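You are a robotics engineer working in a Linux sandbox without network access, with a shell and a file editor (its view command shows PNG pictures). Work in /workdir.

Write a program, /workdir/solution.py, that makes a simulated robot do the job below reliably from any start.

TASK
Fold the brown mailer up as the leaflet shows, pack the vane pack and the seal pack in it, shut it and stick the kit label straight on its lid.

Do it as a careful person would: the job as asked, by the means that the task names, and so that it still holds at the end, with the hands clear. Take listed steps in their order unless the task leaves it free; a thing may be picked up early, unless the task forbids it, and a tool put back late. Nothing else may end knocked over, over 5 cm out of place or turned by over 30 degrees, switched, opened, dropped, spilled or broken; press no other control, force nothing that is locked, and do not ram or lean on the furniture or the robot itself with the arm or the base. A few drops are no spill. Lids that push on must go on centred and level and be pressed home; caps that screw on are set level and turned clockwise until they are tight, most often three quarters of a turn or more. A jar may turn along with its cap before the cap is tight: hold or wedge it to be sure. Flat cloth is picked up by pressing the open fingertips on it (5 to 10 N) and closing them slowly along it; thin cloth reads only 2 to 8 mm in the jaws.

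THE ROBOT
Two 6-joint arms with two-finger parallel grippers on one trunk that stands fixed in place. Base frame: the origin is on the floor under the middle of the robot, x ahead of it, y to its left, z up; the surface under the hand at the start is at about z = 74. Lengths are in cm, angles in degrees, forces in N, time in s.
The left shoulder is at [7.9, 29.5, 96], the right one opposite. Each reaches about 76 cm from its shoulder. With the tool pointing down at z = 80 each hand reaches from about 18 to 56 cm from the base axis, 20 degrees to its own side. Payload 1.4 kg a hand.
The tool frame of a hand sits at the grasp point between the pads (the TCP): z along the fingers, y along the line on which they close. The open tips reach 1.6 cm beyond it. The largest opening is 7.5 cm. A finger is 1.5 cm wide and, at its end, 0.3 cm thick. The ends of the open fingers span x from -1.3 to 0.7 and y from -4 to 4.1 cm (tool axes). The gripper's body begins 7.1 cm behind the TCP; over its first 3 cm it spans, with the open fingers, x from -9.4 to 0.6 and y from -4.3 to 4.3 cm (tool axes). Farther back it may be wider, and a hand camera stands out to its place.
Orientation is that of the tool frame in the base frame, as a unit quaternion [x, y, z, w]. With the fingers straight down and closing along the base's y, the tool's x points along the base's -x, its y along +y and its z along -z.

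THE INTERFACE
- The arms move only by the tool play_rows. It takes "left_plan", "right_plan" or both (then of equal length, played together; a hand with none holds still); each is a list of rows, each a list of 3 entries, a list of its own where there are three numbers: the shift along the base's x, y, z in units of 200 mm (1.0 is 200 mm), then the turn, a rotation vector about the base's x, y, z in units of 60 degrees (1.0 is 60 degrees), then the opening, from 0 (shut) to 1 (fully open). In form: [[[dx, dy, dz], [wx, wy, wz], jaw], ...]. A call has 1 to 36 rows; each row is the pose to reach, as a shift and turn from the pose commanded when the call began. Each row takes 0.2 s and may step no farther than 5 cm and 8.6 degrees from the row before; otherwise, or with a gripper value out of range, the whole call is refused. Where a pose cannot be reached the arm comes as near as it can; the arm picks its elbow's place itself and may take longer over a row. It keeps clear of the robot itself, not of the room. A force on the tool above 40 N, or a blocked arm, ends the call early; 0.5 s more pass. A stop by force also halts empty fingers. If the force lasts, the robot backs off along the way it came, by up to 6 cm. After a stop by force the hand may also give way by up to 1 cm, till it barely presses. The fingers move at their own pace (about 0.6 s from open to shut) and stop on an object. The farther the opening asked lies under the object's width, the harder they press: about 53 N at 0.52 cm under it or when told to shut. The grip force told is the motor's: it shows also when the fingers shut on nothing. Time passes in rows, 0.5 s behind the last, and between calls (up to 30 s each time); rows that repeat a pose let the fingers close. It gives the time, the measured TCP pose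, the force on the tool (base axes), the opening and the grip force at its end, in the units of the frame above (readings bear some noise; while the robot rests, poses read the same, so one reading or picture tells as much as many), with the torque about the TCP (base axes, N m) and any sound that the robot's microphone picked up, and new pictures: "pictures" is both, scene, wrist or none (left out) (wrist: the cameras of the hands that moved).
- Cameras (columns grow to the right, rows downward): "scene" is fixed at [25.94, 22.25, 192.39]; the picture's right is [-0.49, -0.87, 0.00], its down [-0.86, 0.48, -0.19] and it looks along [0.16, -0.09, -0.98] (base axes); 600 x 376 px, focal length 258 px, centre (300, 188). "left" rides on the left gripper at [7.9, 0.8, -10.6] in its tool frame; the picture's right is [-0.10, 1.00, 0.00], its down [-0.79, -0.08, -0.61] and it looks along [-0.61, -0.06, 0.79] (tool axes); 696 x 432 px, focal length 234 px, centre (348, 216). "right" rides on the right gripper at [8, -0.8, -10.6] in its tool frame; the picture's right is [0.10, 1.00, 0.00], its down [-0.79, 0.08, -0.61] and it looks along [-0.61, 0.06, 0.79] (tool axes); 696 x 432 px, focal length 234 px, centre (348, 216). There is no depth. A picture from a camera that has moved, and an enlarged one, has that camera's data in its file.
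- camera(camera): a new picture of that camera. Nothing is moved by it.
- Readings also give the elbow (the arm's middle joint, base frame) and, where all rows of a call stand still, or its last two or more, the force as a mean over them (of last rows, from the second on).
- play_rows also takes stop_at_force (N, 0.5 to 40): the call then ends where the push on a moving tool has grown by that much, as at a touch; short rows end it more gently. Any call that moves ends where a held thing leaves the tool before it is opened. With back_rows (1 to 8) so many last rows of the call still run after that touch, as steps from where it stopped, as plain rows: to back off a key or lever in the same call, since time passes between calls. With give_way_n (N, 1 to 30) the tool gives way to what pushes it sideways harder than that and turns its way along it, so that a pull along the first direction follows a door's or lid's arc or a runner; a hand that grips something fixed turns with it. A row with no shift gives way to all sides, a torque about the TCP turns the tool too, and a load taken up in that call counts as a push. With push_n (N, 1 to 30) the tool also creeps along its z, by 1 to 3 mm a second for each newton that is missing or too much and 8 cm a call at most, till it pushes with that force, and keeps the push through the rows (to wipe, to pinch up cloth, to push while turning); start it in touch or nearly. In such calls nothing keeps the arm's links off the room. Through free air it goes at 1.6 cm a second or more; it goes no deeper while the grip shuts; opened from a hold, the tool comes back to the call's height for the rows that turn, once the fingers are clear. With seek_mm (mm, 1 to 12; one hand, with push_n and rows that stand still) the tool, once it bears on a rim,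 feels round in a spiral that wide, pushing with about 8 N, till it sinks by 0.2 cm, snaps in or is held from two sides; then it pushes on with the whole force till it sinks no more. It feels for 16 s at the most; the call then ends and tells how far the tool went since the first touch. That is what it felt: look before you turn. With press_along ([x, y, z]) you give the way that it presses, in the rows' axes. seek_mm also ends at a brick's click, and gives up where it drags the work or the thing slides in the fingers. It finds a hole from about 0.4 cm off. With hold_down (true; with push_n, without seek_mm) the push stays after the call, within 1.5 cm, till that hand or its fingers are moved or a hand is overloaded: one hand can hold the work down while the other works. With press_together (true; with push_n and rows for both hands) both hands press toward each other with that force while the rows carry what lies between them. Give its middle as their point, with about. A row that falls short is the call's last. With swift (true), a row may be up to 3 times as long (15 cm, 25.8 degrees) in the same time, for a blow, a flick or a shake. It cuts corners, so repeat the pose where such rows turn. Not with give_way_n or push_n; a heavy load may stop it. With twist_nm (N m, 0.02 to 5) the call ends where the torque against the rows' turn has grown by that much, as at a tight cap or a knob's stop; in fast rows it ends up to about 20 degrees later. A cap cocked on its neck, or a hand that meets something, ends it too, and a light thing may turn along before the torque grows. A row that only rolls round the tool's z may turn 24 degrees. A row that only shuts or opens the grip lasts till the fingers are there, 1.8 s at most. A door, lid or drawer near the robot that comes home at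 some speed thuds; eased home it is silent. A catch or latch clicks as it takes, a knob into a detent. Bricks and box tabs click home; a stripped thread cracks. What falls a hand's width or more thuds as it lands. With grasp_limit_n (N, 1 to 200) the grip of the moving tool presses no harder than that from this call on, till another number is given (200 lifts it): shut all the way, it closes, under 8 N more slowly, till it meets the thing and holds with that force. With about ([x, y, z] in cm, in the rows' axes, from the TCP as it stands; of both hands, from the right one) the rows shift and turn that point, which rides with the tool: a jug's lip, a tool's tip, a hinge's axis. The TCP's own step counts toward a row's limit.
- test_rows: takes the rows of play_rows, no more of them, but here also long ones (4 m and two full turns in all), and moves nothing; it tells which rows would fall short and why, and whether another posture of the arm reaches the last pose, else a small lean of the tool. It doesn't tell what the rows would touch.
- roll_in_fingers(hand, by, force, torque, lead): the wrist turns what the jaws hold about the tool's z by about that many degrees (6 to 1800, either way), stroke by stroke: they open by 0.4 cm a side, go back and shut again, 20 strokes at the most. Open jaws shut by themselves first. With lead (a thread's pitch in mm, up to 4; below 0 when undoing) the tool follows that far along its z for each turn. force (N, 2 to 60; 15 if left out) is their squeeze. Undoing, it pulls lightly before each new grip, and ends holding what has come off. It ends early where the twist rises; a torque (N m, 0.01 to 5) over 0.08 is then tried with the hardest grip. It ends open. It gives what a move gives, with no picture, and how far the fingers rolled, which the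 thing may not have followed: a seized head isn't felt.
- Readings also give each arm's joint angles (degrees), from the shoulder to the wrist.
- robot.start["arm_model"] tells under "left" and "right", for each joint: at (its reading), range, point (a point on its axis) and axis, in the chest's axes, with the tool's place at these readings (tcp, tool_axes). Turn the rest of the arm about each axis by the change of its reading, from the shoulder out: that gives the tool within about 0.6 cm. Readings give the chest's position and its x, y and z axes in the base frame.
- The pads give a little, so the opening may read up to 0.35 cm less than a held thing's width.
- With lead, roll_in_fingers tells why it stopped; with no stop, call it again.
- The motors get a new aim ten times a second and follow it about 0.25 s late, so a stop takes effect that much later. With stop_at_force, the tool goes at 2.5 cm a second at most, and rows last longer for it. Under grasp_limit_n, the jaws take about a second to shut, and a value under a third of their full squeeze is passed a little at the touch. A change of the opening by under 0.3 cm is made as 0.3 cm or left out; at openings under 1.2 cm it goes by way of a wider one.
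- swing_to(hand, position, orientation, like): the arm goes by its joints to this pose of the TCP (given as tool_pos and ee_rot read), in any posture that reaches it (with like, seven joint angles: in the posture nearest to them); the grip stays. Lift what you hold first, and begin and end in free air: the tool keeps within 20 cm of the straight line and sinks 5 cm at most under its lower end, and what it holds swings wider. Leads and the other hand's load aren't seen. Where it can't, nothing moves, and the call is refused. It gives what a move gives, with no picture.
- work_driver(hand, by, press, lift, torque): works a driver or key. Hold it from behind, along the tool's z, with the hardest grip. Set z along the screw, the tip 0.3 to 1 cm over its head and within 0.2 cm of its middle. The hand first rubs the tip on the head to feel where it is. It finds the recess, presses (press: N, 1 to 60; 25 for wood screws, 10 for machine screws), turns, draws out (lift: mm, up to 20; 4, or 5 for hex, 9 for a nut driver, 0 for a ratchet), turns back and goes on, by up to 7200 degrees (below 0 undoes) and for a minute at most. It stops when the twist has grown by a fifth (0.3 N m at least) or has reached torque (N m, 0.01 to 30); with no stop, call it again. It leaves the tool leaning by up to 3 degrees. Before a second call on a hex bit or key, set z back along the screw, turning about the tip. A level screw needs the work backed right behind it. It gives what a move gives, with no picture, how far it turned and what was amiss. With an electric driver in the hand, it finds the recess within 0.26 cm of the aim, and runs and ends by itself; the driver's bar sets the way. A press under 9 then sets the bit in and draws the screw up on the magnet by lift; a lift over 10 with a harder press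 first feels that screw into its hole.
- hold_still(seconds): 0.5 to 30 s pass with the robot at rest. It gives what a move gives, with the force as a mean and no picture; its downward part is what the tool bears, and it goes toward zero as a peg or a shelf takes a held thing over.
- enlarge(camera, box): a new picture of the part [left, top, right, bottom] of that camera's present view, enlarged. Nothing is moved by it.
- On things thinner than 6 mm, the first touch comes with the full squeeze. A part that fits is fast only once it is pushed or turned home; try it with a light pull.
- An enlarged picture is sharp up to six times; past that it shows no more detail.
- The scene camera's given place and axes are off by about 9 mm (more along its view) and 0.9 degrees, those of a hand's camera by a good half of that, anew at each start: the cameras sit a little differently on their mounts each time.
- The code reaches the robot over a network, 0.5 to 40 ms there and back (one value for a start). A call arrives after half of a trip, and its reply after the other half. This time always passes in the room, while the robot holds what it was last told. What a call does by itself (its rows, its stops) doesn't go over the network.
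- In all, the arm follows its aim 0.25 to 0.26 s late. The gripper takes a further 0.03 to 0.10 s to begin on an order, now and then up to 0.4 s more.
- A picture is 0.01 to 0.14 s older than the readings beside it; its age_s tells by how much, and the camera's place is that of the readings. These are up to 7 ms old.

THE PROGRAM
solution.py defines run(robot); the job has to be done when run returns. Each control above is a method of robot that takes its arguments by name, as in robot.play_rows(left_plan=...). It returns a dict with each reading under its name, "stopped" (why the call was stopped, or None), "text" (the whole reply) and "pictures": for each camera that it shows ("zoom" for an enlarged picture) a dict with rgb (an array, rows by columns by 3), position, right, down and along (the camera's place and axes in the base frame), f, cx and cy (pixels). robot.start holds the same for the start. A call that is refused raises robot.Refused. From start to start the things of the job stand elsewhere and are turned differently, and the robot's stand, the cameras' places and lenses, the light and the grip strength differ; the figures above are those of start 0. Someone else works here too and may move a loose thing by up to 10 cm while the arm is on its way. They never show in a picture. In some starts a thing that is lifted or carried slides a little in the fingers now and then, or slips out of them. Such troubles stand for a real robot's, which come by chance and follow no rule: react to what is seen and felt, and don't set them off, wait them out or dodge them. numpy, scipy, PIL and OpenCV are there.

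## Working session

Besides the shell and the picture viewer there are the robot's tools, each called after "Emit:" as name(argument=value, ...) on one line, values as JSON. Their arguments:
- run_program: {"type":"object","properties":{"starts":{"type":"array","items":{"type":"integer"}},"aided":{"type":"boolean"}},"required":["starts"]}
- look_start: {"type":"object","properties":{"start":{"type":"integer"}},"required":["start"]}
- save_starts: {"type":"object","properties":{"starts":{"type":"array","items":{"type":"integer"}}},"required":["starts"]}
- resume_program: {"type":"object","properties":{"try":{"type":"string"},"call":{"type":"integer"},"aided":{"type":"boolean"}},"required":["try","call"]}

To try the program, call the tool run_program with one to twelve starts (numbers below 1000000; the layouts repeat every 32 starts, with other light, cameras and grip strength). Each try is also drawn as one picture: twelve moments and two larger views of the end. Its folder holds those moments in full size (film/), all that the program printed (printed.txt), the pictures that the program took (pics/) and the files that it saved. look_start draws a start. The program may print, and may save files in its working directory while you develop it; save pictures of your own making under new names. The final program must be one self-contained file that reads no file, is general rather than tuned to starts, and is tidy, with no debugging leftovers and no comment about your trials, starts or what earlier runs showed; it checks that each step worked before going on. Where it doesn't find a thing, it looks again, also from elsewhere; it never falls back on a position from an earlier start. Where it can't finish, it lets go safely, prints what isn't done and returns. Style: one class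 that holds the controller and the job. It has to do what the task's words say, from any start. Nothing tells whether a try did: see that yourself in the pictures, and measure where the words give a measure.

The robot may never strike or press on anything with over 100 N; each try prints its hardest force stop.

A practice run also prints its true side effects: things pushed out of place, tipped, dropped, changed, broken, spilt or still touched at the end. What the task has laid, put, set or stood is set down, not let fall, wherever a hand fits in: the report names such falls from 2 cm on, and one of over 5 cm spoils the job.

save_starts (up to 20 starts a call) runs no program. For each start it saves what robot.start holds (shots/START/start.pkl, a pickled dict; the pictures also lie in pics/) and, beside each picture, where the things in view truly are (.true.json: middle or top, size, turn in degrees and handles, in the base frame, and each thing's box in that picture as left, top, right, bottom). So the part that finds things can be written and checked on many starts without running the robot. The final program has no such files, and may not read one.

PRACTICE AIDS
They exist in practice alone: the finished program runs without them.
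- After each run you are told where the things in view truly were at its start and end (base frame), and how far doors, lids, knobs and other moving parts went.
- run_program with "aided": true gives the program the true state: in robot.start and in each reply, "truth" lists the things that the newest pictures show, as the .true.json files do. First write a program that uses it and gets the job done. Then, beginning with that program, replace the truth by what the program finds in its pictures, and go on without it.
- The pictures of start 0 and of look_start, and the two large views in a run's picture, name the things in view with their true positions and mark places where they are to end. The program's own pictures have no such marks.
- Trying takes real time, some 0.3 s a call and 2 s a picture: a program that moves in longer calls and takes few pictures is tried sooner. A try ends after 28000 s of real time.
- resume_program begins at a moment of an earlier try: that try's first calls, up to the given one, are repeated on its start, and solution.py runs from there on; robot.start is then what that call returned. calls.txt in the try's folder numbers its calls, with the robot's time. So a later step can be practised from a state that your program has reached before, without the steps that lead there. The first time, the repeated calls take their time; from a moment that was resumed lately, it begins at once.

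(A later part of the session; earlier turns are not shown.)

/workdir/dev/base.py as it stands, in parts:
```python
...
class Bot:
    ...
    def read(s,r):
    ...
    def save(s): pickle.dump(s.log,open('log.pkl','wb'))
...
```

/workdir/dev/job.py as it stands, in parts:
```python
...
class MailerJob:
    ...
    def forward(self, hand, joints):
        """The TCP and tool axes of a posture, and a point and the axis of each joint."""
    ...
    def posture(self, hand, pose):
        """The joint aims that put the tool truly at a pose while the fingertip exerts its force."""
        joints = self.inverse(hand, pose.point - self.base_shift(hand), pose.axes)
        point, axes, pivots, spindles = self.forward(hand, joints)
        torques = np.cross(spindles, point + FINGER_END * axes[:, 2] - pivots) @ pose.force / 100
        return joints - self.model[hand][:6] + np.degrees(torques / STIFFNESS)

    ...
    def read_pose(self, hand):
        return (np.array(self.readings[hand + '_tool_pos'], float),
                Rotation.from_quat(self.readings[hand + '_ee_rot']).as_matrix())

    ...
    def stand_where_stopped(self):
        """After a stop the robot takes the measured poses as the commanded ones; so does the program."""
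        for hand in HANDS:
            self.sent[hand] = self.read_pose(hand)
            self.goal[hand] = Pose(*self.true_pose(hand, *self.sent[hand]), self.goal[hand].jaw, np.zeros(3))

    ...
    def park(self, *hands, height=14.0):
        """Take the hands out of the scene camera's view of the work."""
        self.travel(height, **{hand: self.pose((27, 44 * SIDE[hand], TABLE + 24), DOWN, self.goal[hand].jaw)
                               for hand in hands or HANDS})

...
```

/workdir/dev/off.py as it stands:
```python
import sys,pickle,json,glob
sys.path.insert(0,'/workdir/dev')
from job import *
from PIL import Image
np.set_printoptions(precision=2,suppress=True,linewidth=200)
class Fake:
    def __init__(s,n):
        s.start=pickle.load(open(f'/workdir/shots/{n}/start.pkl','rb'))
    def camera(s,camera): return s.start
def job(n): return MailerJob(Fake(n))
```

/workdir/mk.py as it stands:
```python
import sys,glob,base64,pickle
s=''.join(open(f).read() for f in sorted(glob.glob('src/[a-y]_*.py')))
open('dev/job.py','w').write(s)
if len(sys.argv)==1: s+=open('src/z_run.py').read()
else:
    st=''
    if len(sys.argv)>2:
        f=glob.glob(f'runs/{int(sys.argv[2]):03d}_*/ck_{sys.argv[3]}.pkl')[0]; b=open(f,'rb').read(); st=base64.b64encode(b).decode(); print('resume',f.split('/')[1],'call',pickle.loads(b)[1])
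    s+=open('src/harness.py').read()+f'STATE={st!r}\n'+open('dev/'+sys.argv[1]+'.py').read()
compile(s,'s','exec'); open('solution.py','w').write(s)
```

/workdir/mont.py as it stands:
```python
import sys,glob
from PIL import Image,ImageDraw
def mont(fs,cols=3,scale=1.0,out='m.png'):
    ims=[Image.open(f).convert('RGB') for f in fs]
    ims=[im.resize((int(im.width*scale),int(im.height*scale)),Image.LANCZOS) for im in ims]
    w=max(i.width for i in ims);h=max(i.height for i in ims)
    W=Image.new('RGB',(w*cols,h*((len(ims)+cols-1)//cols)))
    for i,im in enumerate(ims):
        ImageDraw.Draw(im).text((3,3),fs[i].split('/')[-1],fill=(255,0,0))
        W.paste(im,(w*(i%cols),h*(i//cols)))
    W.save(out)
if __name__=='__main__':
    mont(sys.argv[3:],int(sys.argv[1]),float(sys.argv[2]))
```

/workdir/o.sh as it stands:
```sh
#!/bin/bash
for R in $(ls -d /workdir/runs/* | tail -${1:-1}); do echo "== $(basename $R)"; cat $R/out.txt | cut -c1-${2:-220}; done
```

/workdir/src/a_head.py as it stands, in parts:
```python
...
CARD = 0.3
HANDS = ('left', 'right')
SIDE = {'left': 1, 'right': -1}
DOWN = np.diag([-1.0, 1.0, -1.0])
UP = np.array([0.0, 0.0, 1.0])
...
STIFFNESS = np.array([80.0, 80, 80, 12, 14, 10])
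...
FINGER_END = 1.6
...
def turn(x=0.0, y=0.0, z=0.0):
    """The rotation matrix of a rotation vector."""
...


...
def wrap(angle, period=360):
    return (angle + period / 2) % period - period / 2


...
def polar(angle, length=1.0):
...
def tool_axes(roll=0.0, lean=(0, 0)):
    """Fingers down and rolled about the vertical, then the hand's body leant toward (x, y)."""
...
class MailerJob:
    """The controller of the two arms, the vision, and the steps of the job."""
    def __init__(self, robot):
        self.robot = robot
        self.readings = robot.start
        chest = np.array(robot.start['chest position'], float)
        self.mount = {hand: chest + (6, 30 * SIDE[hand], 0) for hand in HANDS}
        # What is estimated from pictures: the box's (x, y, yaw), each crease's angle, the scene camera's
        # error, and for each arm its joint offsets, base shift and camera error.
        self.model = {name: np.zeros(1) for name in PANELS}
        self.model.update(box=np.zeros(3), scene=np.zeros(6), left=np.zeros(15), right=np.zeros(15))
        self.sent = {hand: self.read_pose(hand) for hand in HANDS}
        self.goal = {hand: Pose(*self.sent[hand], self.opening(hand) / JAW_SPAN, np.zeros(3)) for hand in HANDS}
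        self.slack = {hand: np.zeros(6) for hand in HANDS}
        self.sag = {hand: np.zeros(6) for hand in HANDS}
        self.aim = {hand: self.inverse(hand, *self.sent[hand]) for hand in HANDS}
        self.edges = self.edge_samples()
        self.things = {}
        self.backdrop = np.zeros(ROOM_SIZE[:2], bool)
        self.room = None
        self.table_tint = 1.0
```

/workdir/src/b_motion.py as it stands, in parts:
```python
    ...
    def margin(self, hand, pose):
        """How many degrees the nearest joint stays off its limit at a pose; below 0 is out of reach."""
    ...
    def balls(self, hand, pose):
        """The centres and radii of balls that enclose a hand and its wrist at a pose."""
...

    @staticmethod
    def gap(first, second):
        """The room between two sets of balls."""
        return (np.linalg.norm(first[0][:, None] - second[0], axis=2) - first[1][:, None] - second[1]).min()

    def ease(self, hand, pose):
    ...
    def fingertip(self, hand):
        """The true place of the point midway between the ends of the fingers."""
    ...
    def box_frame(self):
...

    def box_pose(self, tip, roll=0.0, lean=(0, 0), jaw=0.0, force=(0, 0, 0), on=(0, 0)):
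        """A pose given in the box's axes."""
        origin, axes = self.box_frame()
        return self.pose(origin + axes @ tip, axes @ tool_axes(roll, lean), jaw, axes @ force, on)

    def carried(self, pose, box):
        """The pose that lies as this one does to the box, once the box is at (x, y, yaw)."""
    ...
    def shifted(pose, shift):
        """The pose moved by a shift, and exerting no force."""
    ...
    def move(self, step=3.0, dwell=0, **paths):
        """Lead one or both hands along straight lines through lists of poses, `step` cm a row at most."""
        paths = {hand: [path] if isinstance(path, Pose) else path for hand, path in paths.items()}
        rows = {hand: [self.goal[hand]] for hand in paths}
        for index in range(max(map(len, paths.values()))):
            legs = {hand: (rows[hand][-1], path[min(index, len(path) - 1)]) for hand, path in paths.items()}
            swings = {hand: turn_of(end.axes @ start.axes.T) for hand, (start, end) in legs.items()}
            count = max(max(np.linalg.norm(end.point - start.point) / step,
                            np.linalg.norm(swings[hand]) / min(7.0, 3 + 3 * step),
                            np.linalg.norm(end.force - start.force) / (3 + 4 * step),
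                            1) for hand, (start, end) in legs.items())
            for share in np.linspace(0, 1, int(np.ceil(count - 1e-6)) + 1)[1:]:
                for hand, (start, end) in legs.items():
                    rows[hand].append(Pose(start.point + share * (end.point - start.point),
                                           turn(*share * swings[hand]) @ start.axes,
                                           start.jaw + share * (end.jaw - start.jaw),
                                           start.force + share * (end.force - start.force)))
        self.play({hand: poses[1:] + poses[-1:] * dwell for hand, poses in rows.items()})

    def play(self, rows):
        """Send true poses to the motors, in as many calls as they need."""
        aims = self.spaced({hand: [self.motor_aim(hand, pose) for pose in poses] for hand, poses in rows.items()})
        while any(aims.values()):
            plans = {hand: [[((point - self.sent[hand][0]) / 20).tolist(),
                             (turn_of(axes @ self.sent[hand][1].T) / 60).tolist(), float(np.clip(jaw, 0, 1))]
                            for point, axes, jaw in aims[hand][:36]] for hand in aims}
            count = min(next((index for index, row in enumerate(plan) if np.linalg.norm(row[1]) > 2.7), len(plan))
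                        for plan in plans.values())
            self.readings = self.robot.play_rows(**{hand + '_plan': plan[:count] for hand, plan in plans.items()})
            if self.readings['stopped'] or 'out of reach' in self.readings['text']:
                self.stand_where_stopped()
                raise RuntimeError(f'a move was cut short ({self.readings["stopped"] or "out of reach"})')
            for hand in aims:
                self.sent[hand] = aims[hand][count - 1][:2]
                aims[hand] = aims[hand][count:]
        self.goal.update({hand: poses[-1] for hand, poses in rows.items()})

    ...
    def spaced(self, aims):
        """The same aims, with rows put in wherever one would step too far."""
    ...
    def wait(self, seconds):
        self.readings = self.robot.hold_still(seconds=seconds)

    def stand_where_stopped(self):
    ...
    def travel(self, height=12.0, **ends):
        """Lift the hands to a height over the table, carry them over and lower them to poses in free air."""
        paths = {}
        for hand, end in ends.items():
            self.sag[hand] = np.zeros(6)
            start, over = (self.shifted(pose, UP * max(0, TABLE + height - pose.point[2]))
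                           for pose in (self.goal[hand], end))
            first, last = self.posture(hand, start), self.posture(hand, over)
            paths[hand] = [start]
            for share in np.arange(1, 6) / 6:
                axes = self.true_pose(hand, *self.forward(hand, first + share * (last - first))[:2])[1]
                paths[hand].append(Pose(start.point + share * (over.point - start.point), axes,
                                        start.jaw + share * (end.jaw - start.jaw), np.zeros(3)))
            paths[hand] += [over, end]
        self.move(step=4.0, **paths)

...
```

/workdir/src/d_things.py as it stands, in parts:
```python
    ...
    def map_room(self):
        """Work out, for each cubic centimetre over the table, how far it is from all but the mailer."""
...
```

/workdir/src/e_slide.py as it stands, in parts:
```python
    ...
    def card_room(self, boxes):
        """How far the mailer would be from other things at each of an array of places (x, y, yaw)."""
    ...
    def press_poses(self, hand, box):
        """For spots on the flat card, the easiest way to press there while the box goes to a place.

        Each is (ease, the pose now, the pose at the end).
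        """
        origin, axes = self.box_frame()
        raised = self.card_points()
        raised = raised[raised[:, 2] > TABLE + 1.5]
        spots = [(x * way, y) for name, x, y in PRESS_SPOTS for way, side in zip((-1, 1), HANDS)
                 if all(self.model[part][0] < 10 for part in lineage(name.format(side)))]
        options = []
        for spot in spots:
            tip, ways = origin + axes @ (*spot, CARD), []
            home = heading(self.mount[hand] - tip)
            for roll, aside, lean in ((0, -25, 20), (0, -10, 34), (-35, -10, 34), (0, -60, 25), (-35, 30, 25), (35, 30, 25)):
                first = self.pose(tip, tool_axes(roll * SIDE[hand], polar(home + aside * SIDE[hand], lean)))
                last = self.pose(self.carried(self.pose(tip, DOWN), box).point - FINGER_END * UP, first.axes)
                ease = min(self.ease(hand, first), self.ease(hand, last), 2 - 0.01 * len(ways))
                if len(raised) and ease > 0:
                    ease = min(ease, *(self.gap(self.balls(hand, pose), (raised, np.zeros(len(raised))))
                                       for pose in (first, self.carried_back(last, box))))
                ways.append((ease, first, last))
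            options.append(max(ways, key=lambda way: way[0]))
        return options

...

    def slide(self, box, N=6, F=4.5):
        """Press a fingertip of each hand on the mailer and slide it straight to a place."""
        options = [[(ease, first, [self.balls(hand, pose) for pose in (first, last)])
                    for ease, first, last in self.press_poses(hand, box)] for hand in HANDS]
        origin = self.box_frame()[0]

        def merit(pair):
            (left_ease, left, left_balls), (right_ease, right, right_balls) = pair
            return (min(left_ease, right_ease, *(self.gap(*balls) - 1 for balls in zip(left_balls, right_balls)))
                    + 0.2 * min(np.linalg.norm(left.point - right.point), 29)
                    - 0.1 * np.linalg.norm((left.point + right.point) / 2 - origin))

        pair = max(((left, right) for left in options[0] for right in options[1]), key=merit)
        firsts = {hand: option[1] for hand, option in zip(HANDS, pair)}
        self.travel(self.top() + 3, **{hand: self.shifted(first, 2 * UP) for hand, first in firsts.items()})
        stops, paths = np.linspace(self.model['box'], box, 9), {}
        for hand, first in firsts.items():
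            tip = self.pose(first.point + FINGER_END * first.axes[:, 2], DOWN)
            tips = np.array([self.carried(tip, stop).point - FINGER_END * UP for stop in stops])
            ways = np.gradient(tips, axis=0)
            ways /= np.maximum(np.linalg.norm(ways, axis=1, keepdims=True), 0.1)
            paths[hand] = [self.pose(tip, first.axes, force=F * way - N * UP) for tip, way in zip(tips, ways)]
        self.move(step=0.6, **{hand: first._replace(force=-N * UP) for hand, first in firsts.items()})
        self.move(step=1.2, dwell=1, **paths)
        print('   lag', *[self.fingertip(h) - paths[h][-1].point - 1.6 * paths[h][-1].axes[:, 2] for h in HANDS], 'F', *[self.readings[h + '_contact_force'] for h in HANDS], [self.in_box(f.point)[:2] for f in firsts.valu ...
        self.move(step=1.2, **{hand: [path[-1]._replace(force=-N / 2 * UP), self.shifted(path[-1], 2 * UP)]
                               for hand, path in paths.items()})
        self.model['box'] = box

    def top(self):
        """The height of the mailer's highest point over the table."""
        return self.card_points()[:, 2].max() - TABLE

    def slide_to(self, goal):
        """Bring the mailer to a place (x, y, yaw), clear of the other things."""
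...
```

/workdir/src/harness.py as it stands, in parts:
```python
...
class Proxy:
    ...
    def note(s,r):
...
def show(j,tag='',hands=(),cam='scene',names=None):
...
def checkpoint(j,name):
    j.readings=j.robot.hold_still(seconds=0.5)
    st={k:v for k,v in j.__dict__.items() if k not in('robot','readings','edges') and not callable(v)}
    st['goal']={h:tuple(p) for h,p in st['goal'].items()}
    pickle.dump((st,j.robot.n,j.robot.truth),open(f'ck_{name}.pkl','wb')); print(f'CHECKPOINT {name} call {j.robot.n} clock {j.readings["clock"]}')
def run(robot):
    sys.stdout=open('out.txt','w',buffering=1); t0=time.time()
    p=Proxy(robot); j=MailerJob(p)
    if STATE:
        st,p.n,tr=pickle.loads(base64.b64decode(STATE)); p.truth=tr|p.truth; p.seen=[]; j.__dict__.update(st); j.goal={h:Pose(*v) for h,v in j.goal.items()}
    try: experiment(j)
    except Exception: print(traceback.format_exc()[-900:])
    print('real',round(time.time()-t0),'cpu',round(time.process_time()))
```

```bash
cd /workdir && python - <<'E'
s=open('src/e_slide.py').read()
a=s.index("    def slide(self"); b=s.index("    def top(self")
s=s[:a]+'''    def press_pair(self, box):
        """The best two poses, left and right, in which to slide the mailer to a place, and their ease."""
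        options = [[(ease, first, [self.balls(hand, pose) for pose in (first, last)])
                    for ease, first, last in self.press_poses(hand, box)] for hand in HANDS]
        pairs = []
        for left_ease, left, left_balls in options[0]:
            for right_ease, right, right_balls in options[1]:
                ease = min(left_ease, right_ease, *(self.gap(*balls) - 1 for balls in zip(left_balls, right_balls)))
                merit = (ease + 3 * min(ease - 0.8, 0) + 0.2 * min(np.linalg.norm(left.point - right.point), 29)
                         - 0.1 * np.linalg.norm((left.point + right.point) / 2 - self.box_frame()[0]))
                pairs.append((merit, dict(left=left, right=right), ease))
        return max(pairs, key=lambda pair: pair[0])[1:]

    def slide(self, goal):
        """Press a fingertip of each hand on the mailer and slide it straight to a place, or part of the way."""
        for share in (1, 0.65, 0.35):
            box = self.model['box'] + share * (goal - self.model['box'])
            firsts, ease = self.press_pair(box)
            if ease > 0.5:
                break
        self.travel(self.top() + 3, **{hand: self.shifted(first, 2 * UP) for hand, first in firsts.items()})
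        stops, paths = np.linspace(self.model['box'], box, 9), {}
        for hand, first in firsts.items():
            tips = np.array([self.tip_of(self.carried(first, stop)) for stop in stops])
            ways = np.gradient(tips, axis=0)
            ways /= np.maximum(np.linalg.norm(ways, axis=1, keepdims=True), 0.1)
            paths[hand] = [self.pose(tip, first.axes, force=5.5 * way - 6 * UP) for tip, way in zip(tips, ways)]
        self.move(step=0.6, **{hand: first._replace(force=-6 * UP) for hand, first in firsts.items()})
        self.move(step=1.2, dwell=1, **paths)
        self.move(step=1.2, **{hand: [path[-1]._replace(force=-3 * UP), self.shifted(path[-1], 2 * UP)]
                               for hand, path in paths.items()})
        self.model['box'] = box

'''+s[b:]
s=s.replace("self.pose(self.carried(self.pose(tip, DOWN), box).point - FINGER_END * UP, first.axes)","self.pose(self.tip_of(self.carried(first, box)), first.axes)")
open('src/e_slide.py','w').write(s)
s=open('src/b_motion.py').read()
s=s.replace("""    def box_pose(self""","""    @staticmethod
    def tip_of(pose):
        return pose.point + FINGER_END * pose.axes[:, 2]

    def box_pose(self""")
open('src/b_motion.py','w').write(s)
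E
cat > src/g_fold.py <<'E'

    # ------------------------------------------------------------------ folding

    @staticmethod
    def spring(angle, length):
        """The moment (N cm) with which a crease of some length resists being folded to an angle."""
        return 0.046 * length * min(angle, 0.48 * angle + 5)

    def plane(self, outward, along, camera, aside=0.0):
        """A maker of poses in the upright plane that leads from the box at a heading, `along` to its left.

        The flat of the fingers faces the box, the camera is to the plane's left (1) or right (-1), and
        the hand leans toward the camera by `aside`. The maker takes the place (out, up) of the point of
        the fingers that touches, how far the hand tilts outward, the force (out, up), and how far that
        point lies from the fingers' end.
        """
        origin, axes = self.box_frame()
        out = axes @ (*polar(outward), 0)
        left = np.cross(UP, out)
        upright = turn(*-camera * aside * out) @ axes @ tool_axes(outward - 90 * camera)

        def at(place, tilt, force=(0, 0), up=0.0, jaw=0.0):
            tilted = turn(*tilt * left)
            touch = origin + along * left + place[0] * out + place[1] * UP
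            tip = touch + tilted @ ((0.3 + 0.21 * up) * out - up * UP)
            return self.pose(tip, tilted @ upright, jaw, force[0] * out + force[1] * UP)
        return at

    def hold_pose(self, hand, x, lean=30):
        """The pose in which a hand comes in over its own side wall and presses on the bottom."""
        side = SIDE[hand]
        return self.box_pose((-side * x, 0, CARD), 0 if side > 0 else 180, (-side * lean, -5), force=-18 * UP)

    def hold(self, **poses):
        """Press the mailer to the table."""
        self.move(step=0.7, **{hand: [pose._replace(force=np.zeros(3)), pose] for hand, pose in poses.items()})

    def withdraw(self, hand, distance):
        """Draw a hand back along its fingers."""
        pose = self.goal[hand]
        self.move(step=2, **{hand: [self.shifted(pose, 0), self.shifted(pose, -distance * pose.axes[:, 2])]})

    def bear(self, hand, seconds):
        """Keep a crease bent for a while, so that it takes a set, pushing as hard as it needs to get there."""
        for _ in range(4):
            pose = self.goal[hand]
            force = np.linalg.norm(pose.force)
            lack = (self.tip_of(pose) - self.fingertip(hand)) @ pose.force / force
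            self.move(step=0.5, **{hand: pose._replace(force=pose.force / force * np.clip(force + 3 * lack, 1, 24))})
            self.wait(seconds / 4)

    def pry(self, hand, at, crease, width, length):
        """Raise the free edge of a flat panel by friction, far enough for it to stay off the table."""
        def bent(angle, press):
            lift = self.spring(angle, length) / width
            return at((crease, 0) + polar(angle, width), -3 - 0.45 * angle,
                      polar(angle + 90, lift) - polar(angle, press))

        edge = crease + width
        self.move(step=0.5, **{hand: [at((edge + 0.9, 0), -3, (0, -3)), at((edge, 0), -3, (-2, -2)),
                                      at((edge, 0), -3, (-8, -1.5))]})
        self.move(step=0.5, **{hand: [bent(angle, 8) for angle in range(5, 41, 5)]})
        self.wait(3)
        self.note('pried', hand)
        self.move(step=0.7, **{hand: [bent(30, 5), bent(20, 2), at((edge + 0.8, 2.5), -10), at((edge + 1.5, 2.5), 0)]})

    def fold_pose(self, at, crease, radius, length, angle, tilt):
        """The fingertip on the outer face of a panel that is bent to an angle."""
        return at((crease, CARD / 2) + polar(angle, radius) + polar(angle - 90, CARD / 2), tilt,
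                  polar(angle + 90, self.spring(angle, length) / radius))

    def raise_back_wall(self):
        """Lift the lid by its flap, reach under it and over-fold the back wall."""
        at = self.plane(90, 0, 1)
        hold = self.box_pose((0, 0, CARD), 0, (0, -40), force=-18 * UP)
        self.travel(8, left=at((31.3, 2), -3), right=self.shifted(hold, 2 * UP))
        self.hold(right=hold)
        self.pry('left', at, 24.6, 5.8, 16.4)
        self.note('pry', 'left')
        self.move(step=1, left=[at((32, 1.5), 45), at((32, 0.4), 45), at((29.5, 0.5), 45)])
        self.move(step=1.5, left=[at((28, 4), 55), at((24.5, 9), 68)])
        self.note('lifted', 'left')
        self.move(step=1.5, left=[at((18, 9), 68), at((12, 5.5), 68), self.fold_pose(at, 6.15, 5.2, 19, 55, 65)])
        self.note('under', 'left')

        def bent(angle):
            return self.fold_pose(at, 6.15, 5.2, 19, angle, np.clip(135 - angle, 10, 65))

        self.move(step=0.8, left=[bent(angle) for angle in range(65, 116, 10)])
        self.note('115', 'left')
        self.withdraw('right', 14)
        self.travel(0, right=self.shifted(self.goal['right'], self.box_frame()[1] @ (0, -10, 8)))
        self.note('alone', 'left')
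        self.move(step=0.8, left=[bent(angle) for angle in range(125, 156, 10)])
        self.note('155', 'left')
        self.bear('left', 12)
        self.note('borne', 'left')
        self.move(step=1, left=[bent(angle)._replace(force=bent(angle).force * (angle - 85) / 100) for angle in range(145, 84, -10)]
                  + [at((11, 6), 45), at((16, 12), 30)])
        self.note('done', 'left')
E
cat > dev/x6.py <<'E'
def experiment(j):
    j.note=lambda t,*h:show(j,t,h)
    j.slide_to(np.array([38,0,-15.])); checkpoint(j,'C')
    j.raise_back_wall(); checkpoint(j,'back')
E
python mk.py x6 30 packs
```

```text
resume 030_start5 call 65
```

Emit:
resume_program(try="030_start5", call=65, aided=true)

```text
start 5: the program ran to its end; ended at 109 s after 9 calls; force stops 0; side effects: sk box left back ear is still touched; sk box right side is still touched; picture: runs/032_start5/film.png
truly, at the start (base frame, cm): brown mailer middle [38.9, -1.4, 74.1], turned -93.0 degrees; vane pack middle [37.3, 35.7, 74.9], turned -81.0 degrees; brown mailer inside top [39.3, -1.4, 74.3], turned -93.0 degrees; seal pack middle [53.7, 22.4, 74.8], turned 74.0 degrees; kit label middle [55.7, -31.2, 81.5], turned -119.0 degrees; brown mailer right front ear middle [29.1, -13.2, 74.1], turned to -0.0 degrees (shut 90.0, open 0.0); brown mailer right outer wall middle [38.3, -14.4, 74.1], turned to 0.0 degrees (shut 90.0, open 0.0); brown mailer right wall top middle [38.2, -18.0, 74.1], turned to 0.0 degrees (shut 90.0, open 0.0); brown mailer front wall middle [29.6, -0.9, 74.1], turned to 0.0 degrees (shut 90.0, open 0.0); brown mailer right inner wall middle [38.0, -21.5, 74.1], turned to 0.0 degrees (shut 90.0, open 0.0); brown mailer right back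 ear middle [47.6, -14.0, 74.1], turned to 0.0 degrees (shut 90.0, open 0.0); brown mailer back wall middle [48.3, -1.8, 74.1], turned to -0.0 degrees (shut 90.0, open 0.0); brown mailer left front ear middle [30.2, 11.3, 74.1], turned to -0.0 degrees (shut 90.0, open 0.0); brown mailer left outer wall middle [39.5, 11.7, 74.1], turned to 0.0 degrees (shut 90.0, open 0.0); brown mailer right lid wing middle [57.1, -13.3, 74.1], turned to 0.0 degrees (shut 90.0, open 0.0); brown mailer lid middle [57.5, -2.2, 74.1], turned to -0.0 degrees (shut 90.0, open 0.0)
truly, at the end (base frame, cm): brown mailer middle [33.5, -0.8, 74.1], turned -49.0 degrees; vane pack middle [28.5, 54.1, 74.9], turned -180.0 degrees; brown mailer inside top [33.8, -0.5, 74.3], turned -49.0 degrees; seal pack middle [39.8, 54.2, 74.8], turned 0.0 degrees; kit label middle [55.7, -31.2, 81.5], turned -119.0 degrees; brown mailer right wall top middle [44.5, -13.3, 74.2], turned to 0.4 degrees (shut 90.0, open 0.0); brown mailer right outer wall middle [42.1, -10.6, 74.1], turned to -0.0 degrees (shut 90.0, open 0.0); brown mailer left back ear middle [32.3, 14.5, 74.1], turned to -0.1 degrees (shut 90.0, open 0.0); brown mailer right inner wall middle [46.8, -16.0, 74.2], turned to -0.0 degrees (shut 90.0, open 0.0); brown mailer left wall top middle [22.4, 11.7, 74.2], turned to 0.3 degrees (shut 90.0, open 0.0); brown mailer left outer wall middle [24.8, 9.0, 74.2], turned to 0.0 degrees (shut 90.0, open 0.0); brown mailer right back ear middle [48.5, -3.9, 74.2], turned to 0.0 degrees (shut 90.0, open 0.0); brown mailer left inner wall middle [20.1, 14.4, 74.2], turned to -0.0 degrees (shut 90.0, open 0.0); brown mailer right front ear middle [34.6, -16.1, 74.2], turned to 0.0 degrees (shut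 90.0, open 0.0); brown mailer left lid wing middle [40.2, 19.9, 74.2], turned to 0.1 degrees (shut 90.0, open 0.0); brown mailer back wall middle [40.5, 5.4, 74.2], turned to 0.0 degrees (shut 90.0, open 0.0)
truly, parts that move: brown mailer right front ear turns from 90 (shut) to 0 (open) degrees: -0 at the start, -0 to -0 on the way, 0 at the end; brown mailer right outer wall turns from 90 (shut) to 0 (open) degrees: 0 at the start, -0.1 to 0 on the way, -0 at the end; brown mailer right wall top turns from 90 (shut) to 0 (open) degrees: 0 at the start, 0 to 0.4 on the way, 0.4 at the end; brown mailer front wall turns from 90 (shut) to 0 (open) degrees: 0 at the start, 0 to 0 on the way, 0 at the end; brown mailer right inner wall turns from 90 (shut) to 0 (open) degrees: 0 at the start, 0 to 0 on the way, -0 at the end; brown mailer right back ear turns from 90 (shut) to 0 (open) degrees: 0 at the start, 0 to 0 on the way, 0 at the end; brown mailer back wall turns from 90 (shut) to 0 (open) degrees: -0 at the start, -0 to -0 on the way, 0 at the end; brown mailer left front ear turns from 90 (shut) to 0 (open) degrees: -0 at the start, -0 to -0 on the way, 0 at the end
```

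```bash
cd /workdir && ./o.sh 1
```

```text
== 032_start5
   >> left hand out of reach, approached as far as the arm can: row 18 (row 18: the arm would meet the robot's body; short by 0.4 cm and 0.0 degrees)
ceback (most recent call last):
  File "solution.py", line 1027, in run
    try: experiment(j)
         ~~~~~~~~~~^^^
  File "solution.py", line 1033, in experiment
    j.slide_to(np.array([38,0,-15.])); checkpoint(j,'C')
    ~~~~~~~~~~^^^^^^^^^^^^^^^^^^^^^^^
  File "solution.py", line 805, in slide_to
    self.slide(self.next_stop(goal))
    ~~~~~~~~~~^^^^^^^^^^^^^^^^^^^^^^
  File "solution.py", line 790, in slide
    self.move(step=1.2, dwell=1, **paths)
    ~~~~~~~~~^^^^^^^^^^^^^^^^^^^^^^^^^^^^
  File "solution.py", line 276, in move
    self.play({hand: poses[1:] + poses[-1:] * dwell for hand, poses in rows.items()})
    ~~~~~~~~~^^^^^^^^^^^^^^^^^^^^^^^^^^^^^^^^^^^^^^^^^^^^^^^^^^^^^^^^^^^^^^^^^^^^^^^^
  File "solution.py", line 290, in play
    raise RuntimeError(f'a move was cut short ({self.readings["stopped"] or "out of reach"})')
RuntimeError: a move was cut short (out of reach)

real 29 cpu 5
```

```bash
cd /workdir && python mont.py 2 1.5 runs/029_start5/room.png runs/029_start12/room.png; tail -3 runs/032_start5/calls.txt | cut -c1-400
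```

```text
72 103.9 s play_rows
73 105.2 s play_rows
74 109.4 s play_rows
```

View /workdir/m.png

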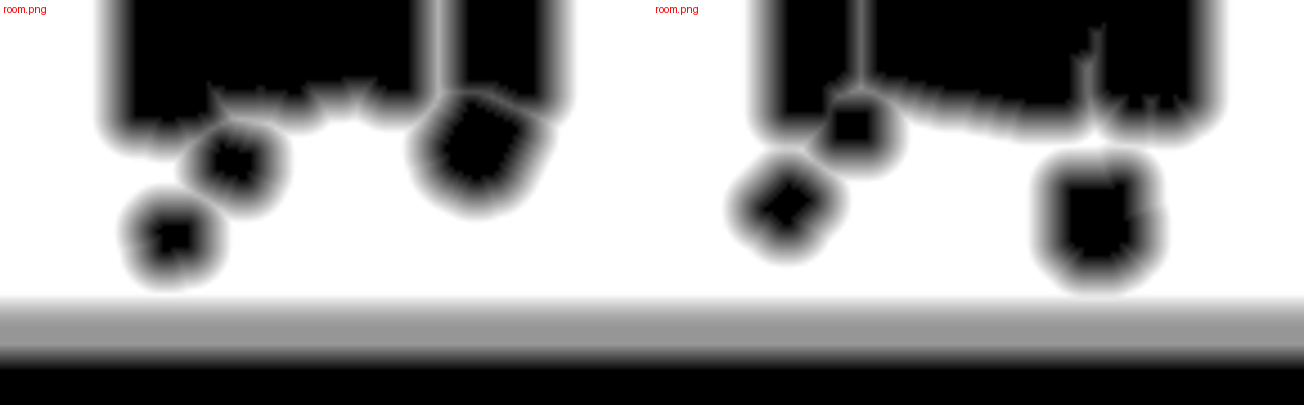

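```bash
cd /workdir && sed -i 's/((x <= 16) \& (z >= 6) \& (z <= 17))/((x <= 18) \& (z >= 6) \& (z <= 17))/' src/d_things.py && cat > dev/x6.py <<'E'
def experiment(j):
    j.map_room()
    j.travel(left=j.pose((33,20,80),DOWN))
    print(j.read_pose('left')[0])
    r=j.robot.play_rows(left_plan=[[[-k*.1,0,0],[0,0,0],0] for k in range(1,7)]+[[[-.6,k*.1,0],[0,0,0],0] for k in (1,2)]); print(r['left_tool_pos'])
    r=j.robot.play_rows(left_plan=[[[k*.1,0,0],[0,0,0],0] for k in range(1,7)]); print(r['left_tool_pos'])
    j.readings=r; j.stand_where_stopped()
    j.robot.play_rows(left_plan=[[[0,0,0],[0,0,0],0]])
E
python mk.py x6 30 packs
```

```text
resume 030_start5 call 65
```

Emit:
resume_program(try="030_start5", call=65, aided=true)

```text
start 5: the program ran to its end; ended at 97 s after 4 calls; force stops 0; side effects: none; picture: runs/033_start5/film.png
truly, at the start (base frame, cm): brown mailer middle [38.9, -1.4, 74.1], turned -93.0 degrees; vane pack middle [37.3, 35.7, 74.9], turned -81.0 degrees; brown mailer inside top [39.3, -1.4, 74.3], turned -93.0 degrees; seal pack middle [53.7, 22.4, 74.8], turned 74.0 degrees; kit label middle [55.7, -31.2, 81.5], turned -119.0 degrees; brown mailer right front ear middle [29.1, -13.2, 74.1], turned to -0.0 degrees (shut 90.0, open 0.0); brown mailer right outer wall middle [38.3, -14.4, 74.1], turned to 0.0 degrees (shut 90.0, open 0.0); brown mailer right wall top middle [38.2, -18.0, 74.1], turned to 0.0 degrees (shut 90.0, open 0.0); brown mailer front wall middle [29.6, -0.9, 74.1], turned to 0.0 degrees (shut 90.0, open 0.0); brown mailer right inner wall middle [38.0, -21.5, 74.1], turned to 0.0 degrees (shut 90.0, open 0.0); brown mailer right back ear middle [47.6, -14.0, 74.1], turned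 to 0.0 degrees (shut 90.0, open 0.0); brown mailer back wall middle [48.3, -1.8, 74.1], turned to -0.0 degrees (shut 90.0, open 0.0); brown mailer left front ear middle [30.2, 11.3, 74.1], turned to -0.0 degrees (shut 90.0, open 0.0); brown mailer left outer wall middle [39.5, 11.7, 74.1], turned to 0.0 degrees (shut 90.0, open 0.0); brown mailer right lid wing middle [57.1, -13.3, 74.1], turned to 0.0 degrees (shut 90.0, open 0.0); brown mailer lid middle [57.5, -2.2, 74.1], turned to -0.0 degrees (shut 90.0, open 0.0)
truly, at the end (base frame, cm): brown mailer middle [38.9, -1.4, 74.1], turned -93.0 degrees; vane pack middle [28.5, 54.1, 74.9], turned -180.0 degrees; brown mailer inside top [39.3, -1.4, 74.3], turned -93.0 degrees; seal pack middle [39.8, 54.2, 74.8], turned 0.0 degrees; kit label middle [55.7, -31.2, 81.5], turned -119.0 degrees; brown mailer left inner wall middle [39.8, 18.8, 74.1], turned to 0.0 degrees (shut 90.0, open 0.0); brown mailer left wall top middle [39.7, 15.3, 74.1], turned to 0.0 degrees (shut 90.0, open 0.0); brown mailer left front ear middle [30.2, 11.3, 74.1], turned to -0.0 degrees (shut 90.0, open 0.0); brown mailer left outer wall middle [39.5, 11.7, 74.1], turned to 0.0 degrees (shut 90.0, open 0.0); brown mailer left back ear middle [48.7, 10.5, 74.1], turned to 0.0 degrees (shut 90.0, open 0.0); brown mailer front wall middle [29.6, -0.9, 74.1], turned to 0.0 degrees (shut 90.0, open 0.0); brown mailer left lid wing middle [58.1, 8.9, 74.1], turned to 0.0 degrees (shut 90.0, open 0.0); brown mailer back wall middle [48.3, -1.8, 74.1], turned to -0.0 degrees (shut 90.0, open 0.0); brown mailer lid middle [57.5, -2.2, 74.1], turned to -0.0 degrees (shut 90.0, open 0.0); brown mailer right inner wall middle [38.0, -21.5,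 74.1], turned to 0.0 degrees (shut 90.0, open 0.0); brown mailer right front ear middle [29.1, -13.2, 74.1], turned to -0.0 degrees (shut 90.0, open 0.0)
truly, parts that move: brown mailer right front ear turns from 90 (shut) to 0 (open) degrees: -0 at the start, -0 to -0 on the way, -0 at the end; brown mailer right outer wall turns from 90 (shut) to 0 (open) degrees: 0 at the start, 0 to 0 on the way, 0 at the end; brown mailer right wall top turns from 90 (shut) to 0 (open) degrees: 0 at the start, 0 to 0 on the way, 0 at the end; brown mailer front wall turns from 90 (shut) to 0 (open) degrees: 0 at the start, 0 to 0 on the way, 0 at the end; brown mailer right inner wall turns from 90 (shut) to 0 (open) degrees: 0 at the start, 0 to 0 on the way, 0 at the end; brown mailer right back ear turns from 90 (shut) to 0 (open) degrees: 0 at the start, 0 to 0 on the way, 0 at the end; brown mailer back wall turns from 90 (shut) to 0 (open) degrees: -0 at the start, -0 to -0 on the way, -0 at the end; brown mailer left front ear turns from 90 (shut) to 0 (open) degrees: -0 at the start, -0 to -0 on the way, -0 at the end
```

```bash
cd /workdir && ./o.sh 1
```

```text
== 033_start5
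[33.31 19.03 81.9 ]
[21.04, 23.15, 81.62]
[33.46, 22.97, 81.53]
real 6 cpu 1
```

```bash
cd /workdir && cat > dev/x6.py <<'E'
def experiment(j):
    j.map_room()
    j.note=lambda t,*h:show(j,t,h)
    j.slide_to(np.array([38,0,-15.])); checkpoint(j,'C')
    j.raise_back_wall(); checkpoint(j,'back')
    j.park('left'); j.travel(right=j.pose((31,-22,77),tool_axes(0,(-20,0))))
    print(j.read_pose('right')[0])
    r=j.robot.play_rows(right_plan=[[[-k*.1,0,0],[0,0,0],0] for k in range(1,6)]+[[[-.5,-k*.1,0],[0,0,0],0] for k in (1,2)]); print(r['right_tool_pos'])
    r=j.robot.play_rows(right_plan=[[[k*.1,0,0],[0,0,0],0] for k in range(1,6)]); print(r['right_tool_pos'])
E
python mk.py x6 30 packs
```

```text
resume 030_start5 call 65
```

Emit:
resume_program(try="030_start5", call=65, aided=true)

```text
start 5: the program ran to its end; ended at 149 s after 34 calls; force stops 1, the hardest at 40 N; side effects: none; picture: runs/034_start5/film.png
truly, at the start (base frame, cm): brown mailer middle [38.9, -1.4, 74.1], turned -93.0 degrees; vane pack middle [37.3, 35.7, 74.9], turned -81.0 degrees; brown mailer inside top [39.3, -1.4, 74.3], turned -93.0 degrees; seal pack middle [53.7, 22.4, 74.8], turned 74.0 degrees; kit label middle [55.7, -31.2, 81.5], turned -119.0 degrees; brown mailer right front ear middle [29.1, -13.2, 74.1], turned to -0.0 degrees (shut 90.0, open 0.0); brown mailer right outer wall middle [38.3, -14.4, 74.1], turned to 0.0 degrees (shut 90.0, open 0.0); brown mailer right wall top middle [38.2, -18.0, 74.1], turned to 0.0 degrees (shut 90.0, open 0.0); brown mailer front wall middle [29.6, -0.9, 74.1], turned to 0.0 degrees (shut 90.0, open 0.0); brown mailer right inner wall middle [38.0, -21.5, 74.1], turned to 0.0 degrees (shut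 90.0, open 0.0); brown mailer right back ear middle [47.6, -14.0, 74.1], turned to 0.0 degrees (shut 90.0, open 0.0); brown mailer back wall middle [48.3, -1.8, 74.1], turned to -0.0 degrees (shut 90.0, open 0.0); brown mailer left front ear middle [30.2, 11.3, 74.1], turned to -0.0 degrees (shut 90.0, open 0.0); brown mailer left outer wall middle [39.5, 11.7, 74.1], turned to 0.0 degrees (shut 90.0, open 0.0); brown mailer right lid wing middle [57.1, -13.3, 74.1], turned to 0.0 degrees (shut 90.0, open 0.0); brown mailer lid middle [57.5, -2.2, 74.1], turned to -0.0 degrees (shut 90.0, open 0.0)
truly, at the end (base frame, cm): brown mailer middle [37.6, -0.1, 74.1], turned -19.0 degrees; vane pack middle [28.5, 54.1, 74.9], turned -180.0 degrees; brown mailer inside top [37.7, 0.3, 74.3], turned -19.0 degrees; seal pack middle [39.8, 54.2, 74.8], turned 0.0 degrees; kit label middle [55.7, -31.2, 81.5], turned -119.0 degrees; brown mailer tuck flap middle [46.6, 25.9, 74.2], turned to 1.1 degrees (shut 90.0, open 0.0); brown mailer front wall middle [34.5, -9.0, 74.2], turned to 0.1 degrees (shut 90.0, open 0.0); brown mailer back wall middle [40.7, 8.8, 74.2], turned to 0.1 degrees (shut 90.0, open 0.0); brown mailer left outer wall middle [25.2, 4.2, 74.2], turned to 0.0 degrees (shut 90.0, open 0.0); brown mailer right outer wall middle [50.0, -4.4, 74.2], turned to 0.0 degrees (shut 90.0, open 0.0); brown mailer lid middle [43.7, 17.5, 74.2], turned to -0.1 degrees (shut 90.0, open 0.0); brown mailer left front ear middle [23.0, -4.9, 74.2], turned to 0.1 degrees (shut 90.0, open 0.0); brown mailer right front ear middle [46.1, -12.9, 74.2], turned to 0.1 degrees (shut 90.0, open 0.0); brown mailer left back ear middle [29.0, 12.6, 74.2], turned to 0.1 degrees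 (shut 90.0, open 0.0); brown mailer right back ear middle [52.2, 4.7, 74.2], turned to 0.1 degrees (shut 90.0, open 0.0); brown mailer left wall top middle [21.8, 5.3, 74.2], turned to 0.3 degrees (shut 90.0, open 0.0)
truly, parts that move: brown mailer right front ear turns from 90 (shut) to 0 (open) degrees: -0 at the start, -0 to 0.1 on the way, 0.1 at the end; brown mailer right outer wall turns from 90 (shut) to 0 (open) degrees: 0 at the start, 0 to 0 on the way, 0 at the end; brown mailer right wall top turns from 90 (shut) to 0 (open) degrees: 0 at the start, 0 to 0.4 on the way, 0.4 at the end; brown mailer front wall turns from 90 (shut) to 0 (open) degrees: 0 at the start, 0 to 0.1 on the way, 0.1 at the end; brown mailer right inner wall turns from 90 (shut) to 0 (open) degrees: 0 at the start, 0 to 0 on the way, -0 at the end; brown mailer right back ear turns from 90 (shut) to 0 (open) degrees: 0 at the start, 0 to 0.1 on the way, 0.1 at the end; brown mailer back wall turns from 90 (shut) to 0 (open) degrees: -0 at the start, -0 to 3.1 on the way, 0.1 at the end; brown mailer left front ear turns from 90 (shut) to 0 (open) degrees: -0 at the start, -0 to 0.1 on the way, 0.1 at the end
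```

```bash
cd /workdir && ./o.sh 1
```

```text
== 034_start5
CHECKPOINT C call 90 clock 130.8
145 #96 pried back=3 lid=6 flap=4 box [37.6, -0.1] -19.0 tilt 0 l [-0.23 30.    3.64] want [ 0.   29.32  3.84] F [0.84 8.42 0.5 ] w 0.0
147 #98 pry flap=1 box [37.6, -0.1] -19.0 tilt 0 l [-0.16 32.22  2.55] want [ 0.  32.2  2.5] F [-7.8  -1.91 -0.2 ] w 0.0
   >> stopped in row 10 (left hand): the force on the tool passed its limit at 40 N (the readings are from after the stop); the commanded pose is now the measured one
~~~~~~~^^^
  File "solution.py", line 1035, in experiment
    j.raise_back_wall(); checkpoint(j,'back')
    ~~~~~~~~~~~~~~~~~^^
  File "solution.py", line 959, in raise_back_wall
    self.move(step=1, left=[at((32, 1.5), 45), at((32, 0.4), 45), at((29.5, 0.5), 45)])
    ~~~~~~~~~^^^^^^^^^^^^^^^^^^^^^^^^^^^^^^^^^^^^^^^^^^^^^^^^^^^^^^^^^^^^^^^^^^^^^^^^^^
  File "solution.py", line 276, in move
    self.play({hand: poses[1:] + poses[-1:] * dwell for hand, poses in rows.items()})
    ~~~~~~~~~^^^^^^^^^^^^^^^^^^^^^^^^^^^^^^^^^^^^^^^^^^^^^^^^^^^^^^^^^^^^^^^^^^^^^^^^
  File "solution.py", line 290, in play
    raise RuntimeError(f'a move was cut short ({self.readings["stopped"] or "out of reach"})')
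RuntimeError: a move was cut short (stopped in row 10 (left hand): the force on the tool passed its limit at 40 N (the readings are from after the stop); the commanded pose is now the measured one)

real 80 cpu 9
```

```bash
cd /workdir && ls runs/034_start5/film | tr '\n' ' '; python - <<'E'
import sys; sys.path.insert(0,'dev')
from off import *
j=job(5); j.model['box']=np.array([37.6,0,-19])
at=j.plane(90,0,1)
for t in (0,30,45,60):
    p=at((31,.4),t); q=j.posture('left',p); pt,ax,pv,sp=j.forward('left',q)
    J=np.cross(sp,pt+1.6*ax[:,2]-pv)/100; C=J.T@np.diag(1/STIFFNESS)@J; w,v=np.linalg.eigh(C); print(t,q,0.01/w,v[:,0])
E
python - <<'E'
from PIL import Image
im=Image.open('/workdir/runs/034_start5/film.png'); print(im.size)
w,h=im.size; im.crop((0,int(h*.55),w,h)).save('/workdir/m.png')
E
```

```text
00_87s.png 01_94s.png 02_99s.png 03_105s.png 04_111s.png 05_119s.png 06_120s.png 07_130s.png 08_137s.png 09_145s.png 10_147s.png 11_149s.png 0 [-2.27 54.34 76.21 49.45  0.   16.73] [4.26 2.11 1.25] [ 0.19  0.06 -0.98]
30 [ 7.87 71.51 48.8  74.31 26.49 30.33] [3.49 2.1  1.6 ] [-0.02  0.47  0.88]
45 [ 11.6   92.55  13.76 100.67  37.49  39.9 ] [3.51 2.33 1.86] [0.16 0.69 0.7 ]
60 [ 14.25  97.55  13.76 112.21  46.4   52.67] [4.18 2.82 1.93] [0.4  0.8  0.45]
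(1280, 1000)
```

View /workdir/m.png

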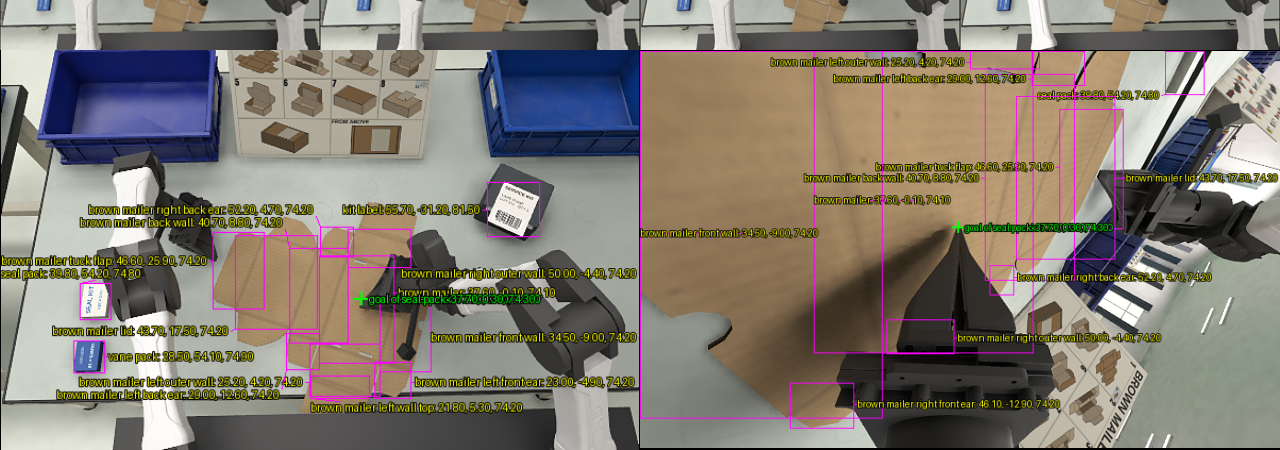

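```bash
cd /workdir && python - <<'E'
s=open('src/b_motion.py').read()
s=s.replace("""        rows = {hand: [self.goal[hand]] for hand in paths}
        for index""","""        if self.rehearsal is not None:
            self.rehearsal += [(hand, pose) for hand, path in paths.items() for pose in path]
            self.goal.update({hand: path[-1] for hand, path in paths.items()})
            return
        rows = {hand: [self.goal[hand]] for hand in paths}
        for index""")
s=s.replace("""        aims = self.spaced({hand""","""        if min(self.margin(hand, pose) for hand, poses in rows.items() for pose in poses[-1:]) < -4:
            raise RuntimeError('a pose is out of reach')
        aims = self.spaced({hand""")
s=s.replace("""        self.readings = self.robot.hold_still(seconds=seconds)
""","""        if self.rehearsal is None:
            self.readings = self.robot.hold_still(seconds=seconds)
""")
s=s.replace("""        paths = {}
        for hand, end in ends.items():
""","""        if self.rehearsal is not None:
            self.move(**ends)
            return
        paths = {}
        for hand, end in ends.items():
""")
open('src/b_motion.py','w').write(s)
s=open('src/a_head.py').read()
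s=s.replace("        self.room = None\n","        self.room = None\n        self.rehearsal = None\n")
open('src/a_head.py','w').write(s)
s=open('src/e_slide.py').read()
s+='''
    def rehearse(self, moves):
        """The (hand, pose) pairs that a function would lead the hands through, without moving them."""
        goal, self.rehearsal = dict(self.goal), []
        moves()
        poses, self.goal, self.rehearsal = self.rehearsal, goal, None
        return poses

    def best_place(self, moves, usual):
        """The place near the usual one where the mailer has room and some moves can be made; None if it is there."""
        poses = self.rehearse(moves)

        def ease_at(box, least):
            ease = self.card_room(box) - 0.5
            for index, (hand, pose) in enumerate(poses):
                if ease <= least:
                    poses.insert(0, poses.pop(max(index - 1, 0)))
                    break
                ease = min(ease, self.ease(hand, self.carried(pose, box)))
            return ease

        here = self.model['box']
        if abs(wrap(here[2] - usual[2])) < 35 and ease_at(here, 1) > 1:
            return None
        shifts = np.stack(np.meshgrid(range(-8, 9, 2), range(-10, 25, 2), range(-30, 31, 6)), -1).reshape(-1, 3)
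        best, best_ease = usual, -9
        for shift in shifts[np.linalg.norm(shifts * (1, 0.8, 0.4), axis=1).argsort()]:
            ease = ease_at(usual + shift, best_ease + 0.2)
            if ease > best_ease + 0.2:
                best, best_ease = usual + shift, ease
            if best_ease > 2.2:
                break
        print('place', best, best_ease)
        return best if best_ease > ease_at(here, -9) + 0.5 else None

    def arrange(self, moves, usual):
        """Slide the mailer to where some moves can be made."""
        place = self.best_place(moves, np.array(usual, float))
        if place is not None:
            self.slide_to(place)
'''
open('src/e_slide.py','w').write(s)
s=open('src/g_fold.py').read()
s=s.replace("""        for _ in range(4):
            pose = self.goal[hand]""","""        for _ in range(4 * (self.rehearsal is None)):
            pose = self.goal[hand]""")
s=s.replace("3 * lack, 1, 24","2 * lack, 1, 24")
s=s.replace("(-8, -1.5))]})","(-13, -1.5))]})").replace("[bent(angle, 8) for angle","[bent(angle, 13.5 - angle / 8) for angle")
s=s.replace("at = self.plane(90, 0, 1)","at = self.plane(90, 0, 1, 10)")
open('src/g_fold.py','w').write(s)
s=open('src/harness.py').read()
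s=s.replace("    p=Proxy(robot); j=MailerJob(p)\n","    p=Proxy(robot); j=MailerJob(p); j.note=lambda t,*h,**k: j.rehearsal is None and show(j,t,h,**k)\n")
s=s.replace("print(traceback.format_exc()[-900:])","e=sys.exc_info(); print('EXC',repr(e[1])[:200],[(f.name,f.lineno) for f in traceback.extract_tb(e[2])][1:])")
s=s.replace("for h,v in j.goal.items()}\n","for h,v in j.goal.items()}; j.things and j.map_room()\n")
s=s.replace("k not in('robot','readings','edges')","k not in('robot','readings','edges','room')")
open('src/harness.py','w').write(s)
E
cat > dev/x6.py <<'E'
def experiment(j):
    j.arrange(j.raise_back_wall,(37,0,0)); checkpoint(j,'C')
    j.raise_back_wall(); checkpoint(j,'back')
    j.park('left'); j.travel(right=j.pose((31,-22,77),tool_axes(0,(-20,0))))
    print(j.read_pose('right')[0])
    r=j.robot.play_rows(right_plan=[[[-k*.1,0,0],[0,0,0],0] for k in range(1,6)]+[[[-.5,-k*.1,0],[0,0,0],0] for k in (1,2)]); print(r['right_tool_pos'])
    r=j.robot.play_rows(right_plan=[[[k*.1,0,0],[0,0,0],0] for k in range(1,6)]); print(r['right_tool_pos'])
E
python mk.py x6 34 C
```

```text
resume 034_start5 call 90
```

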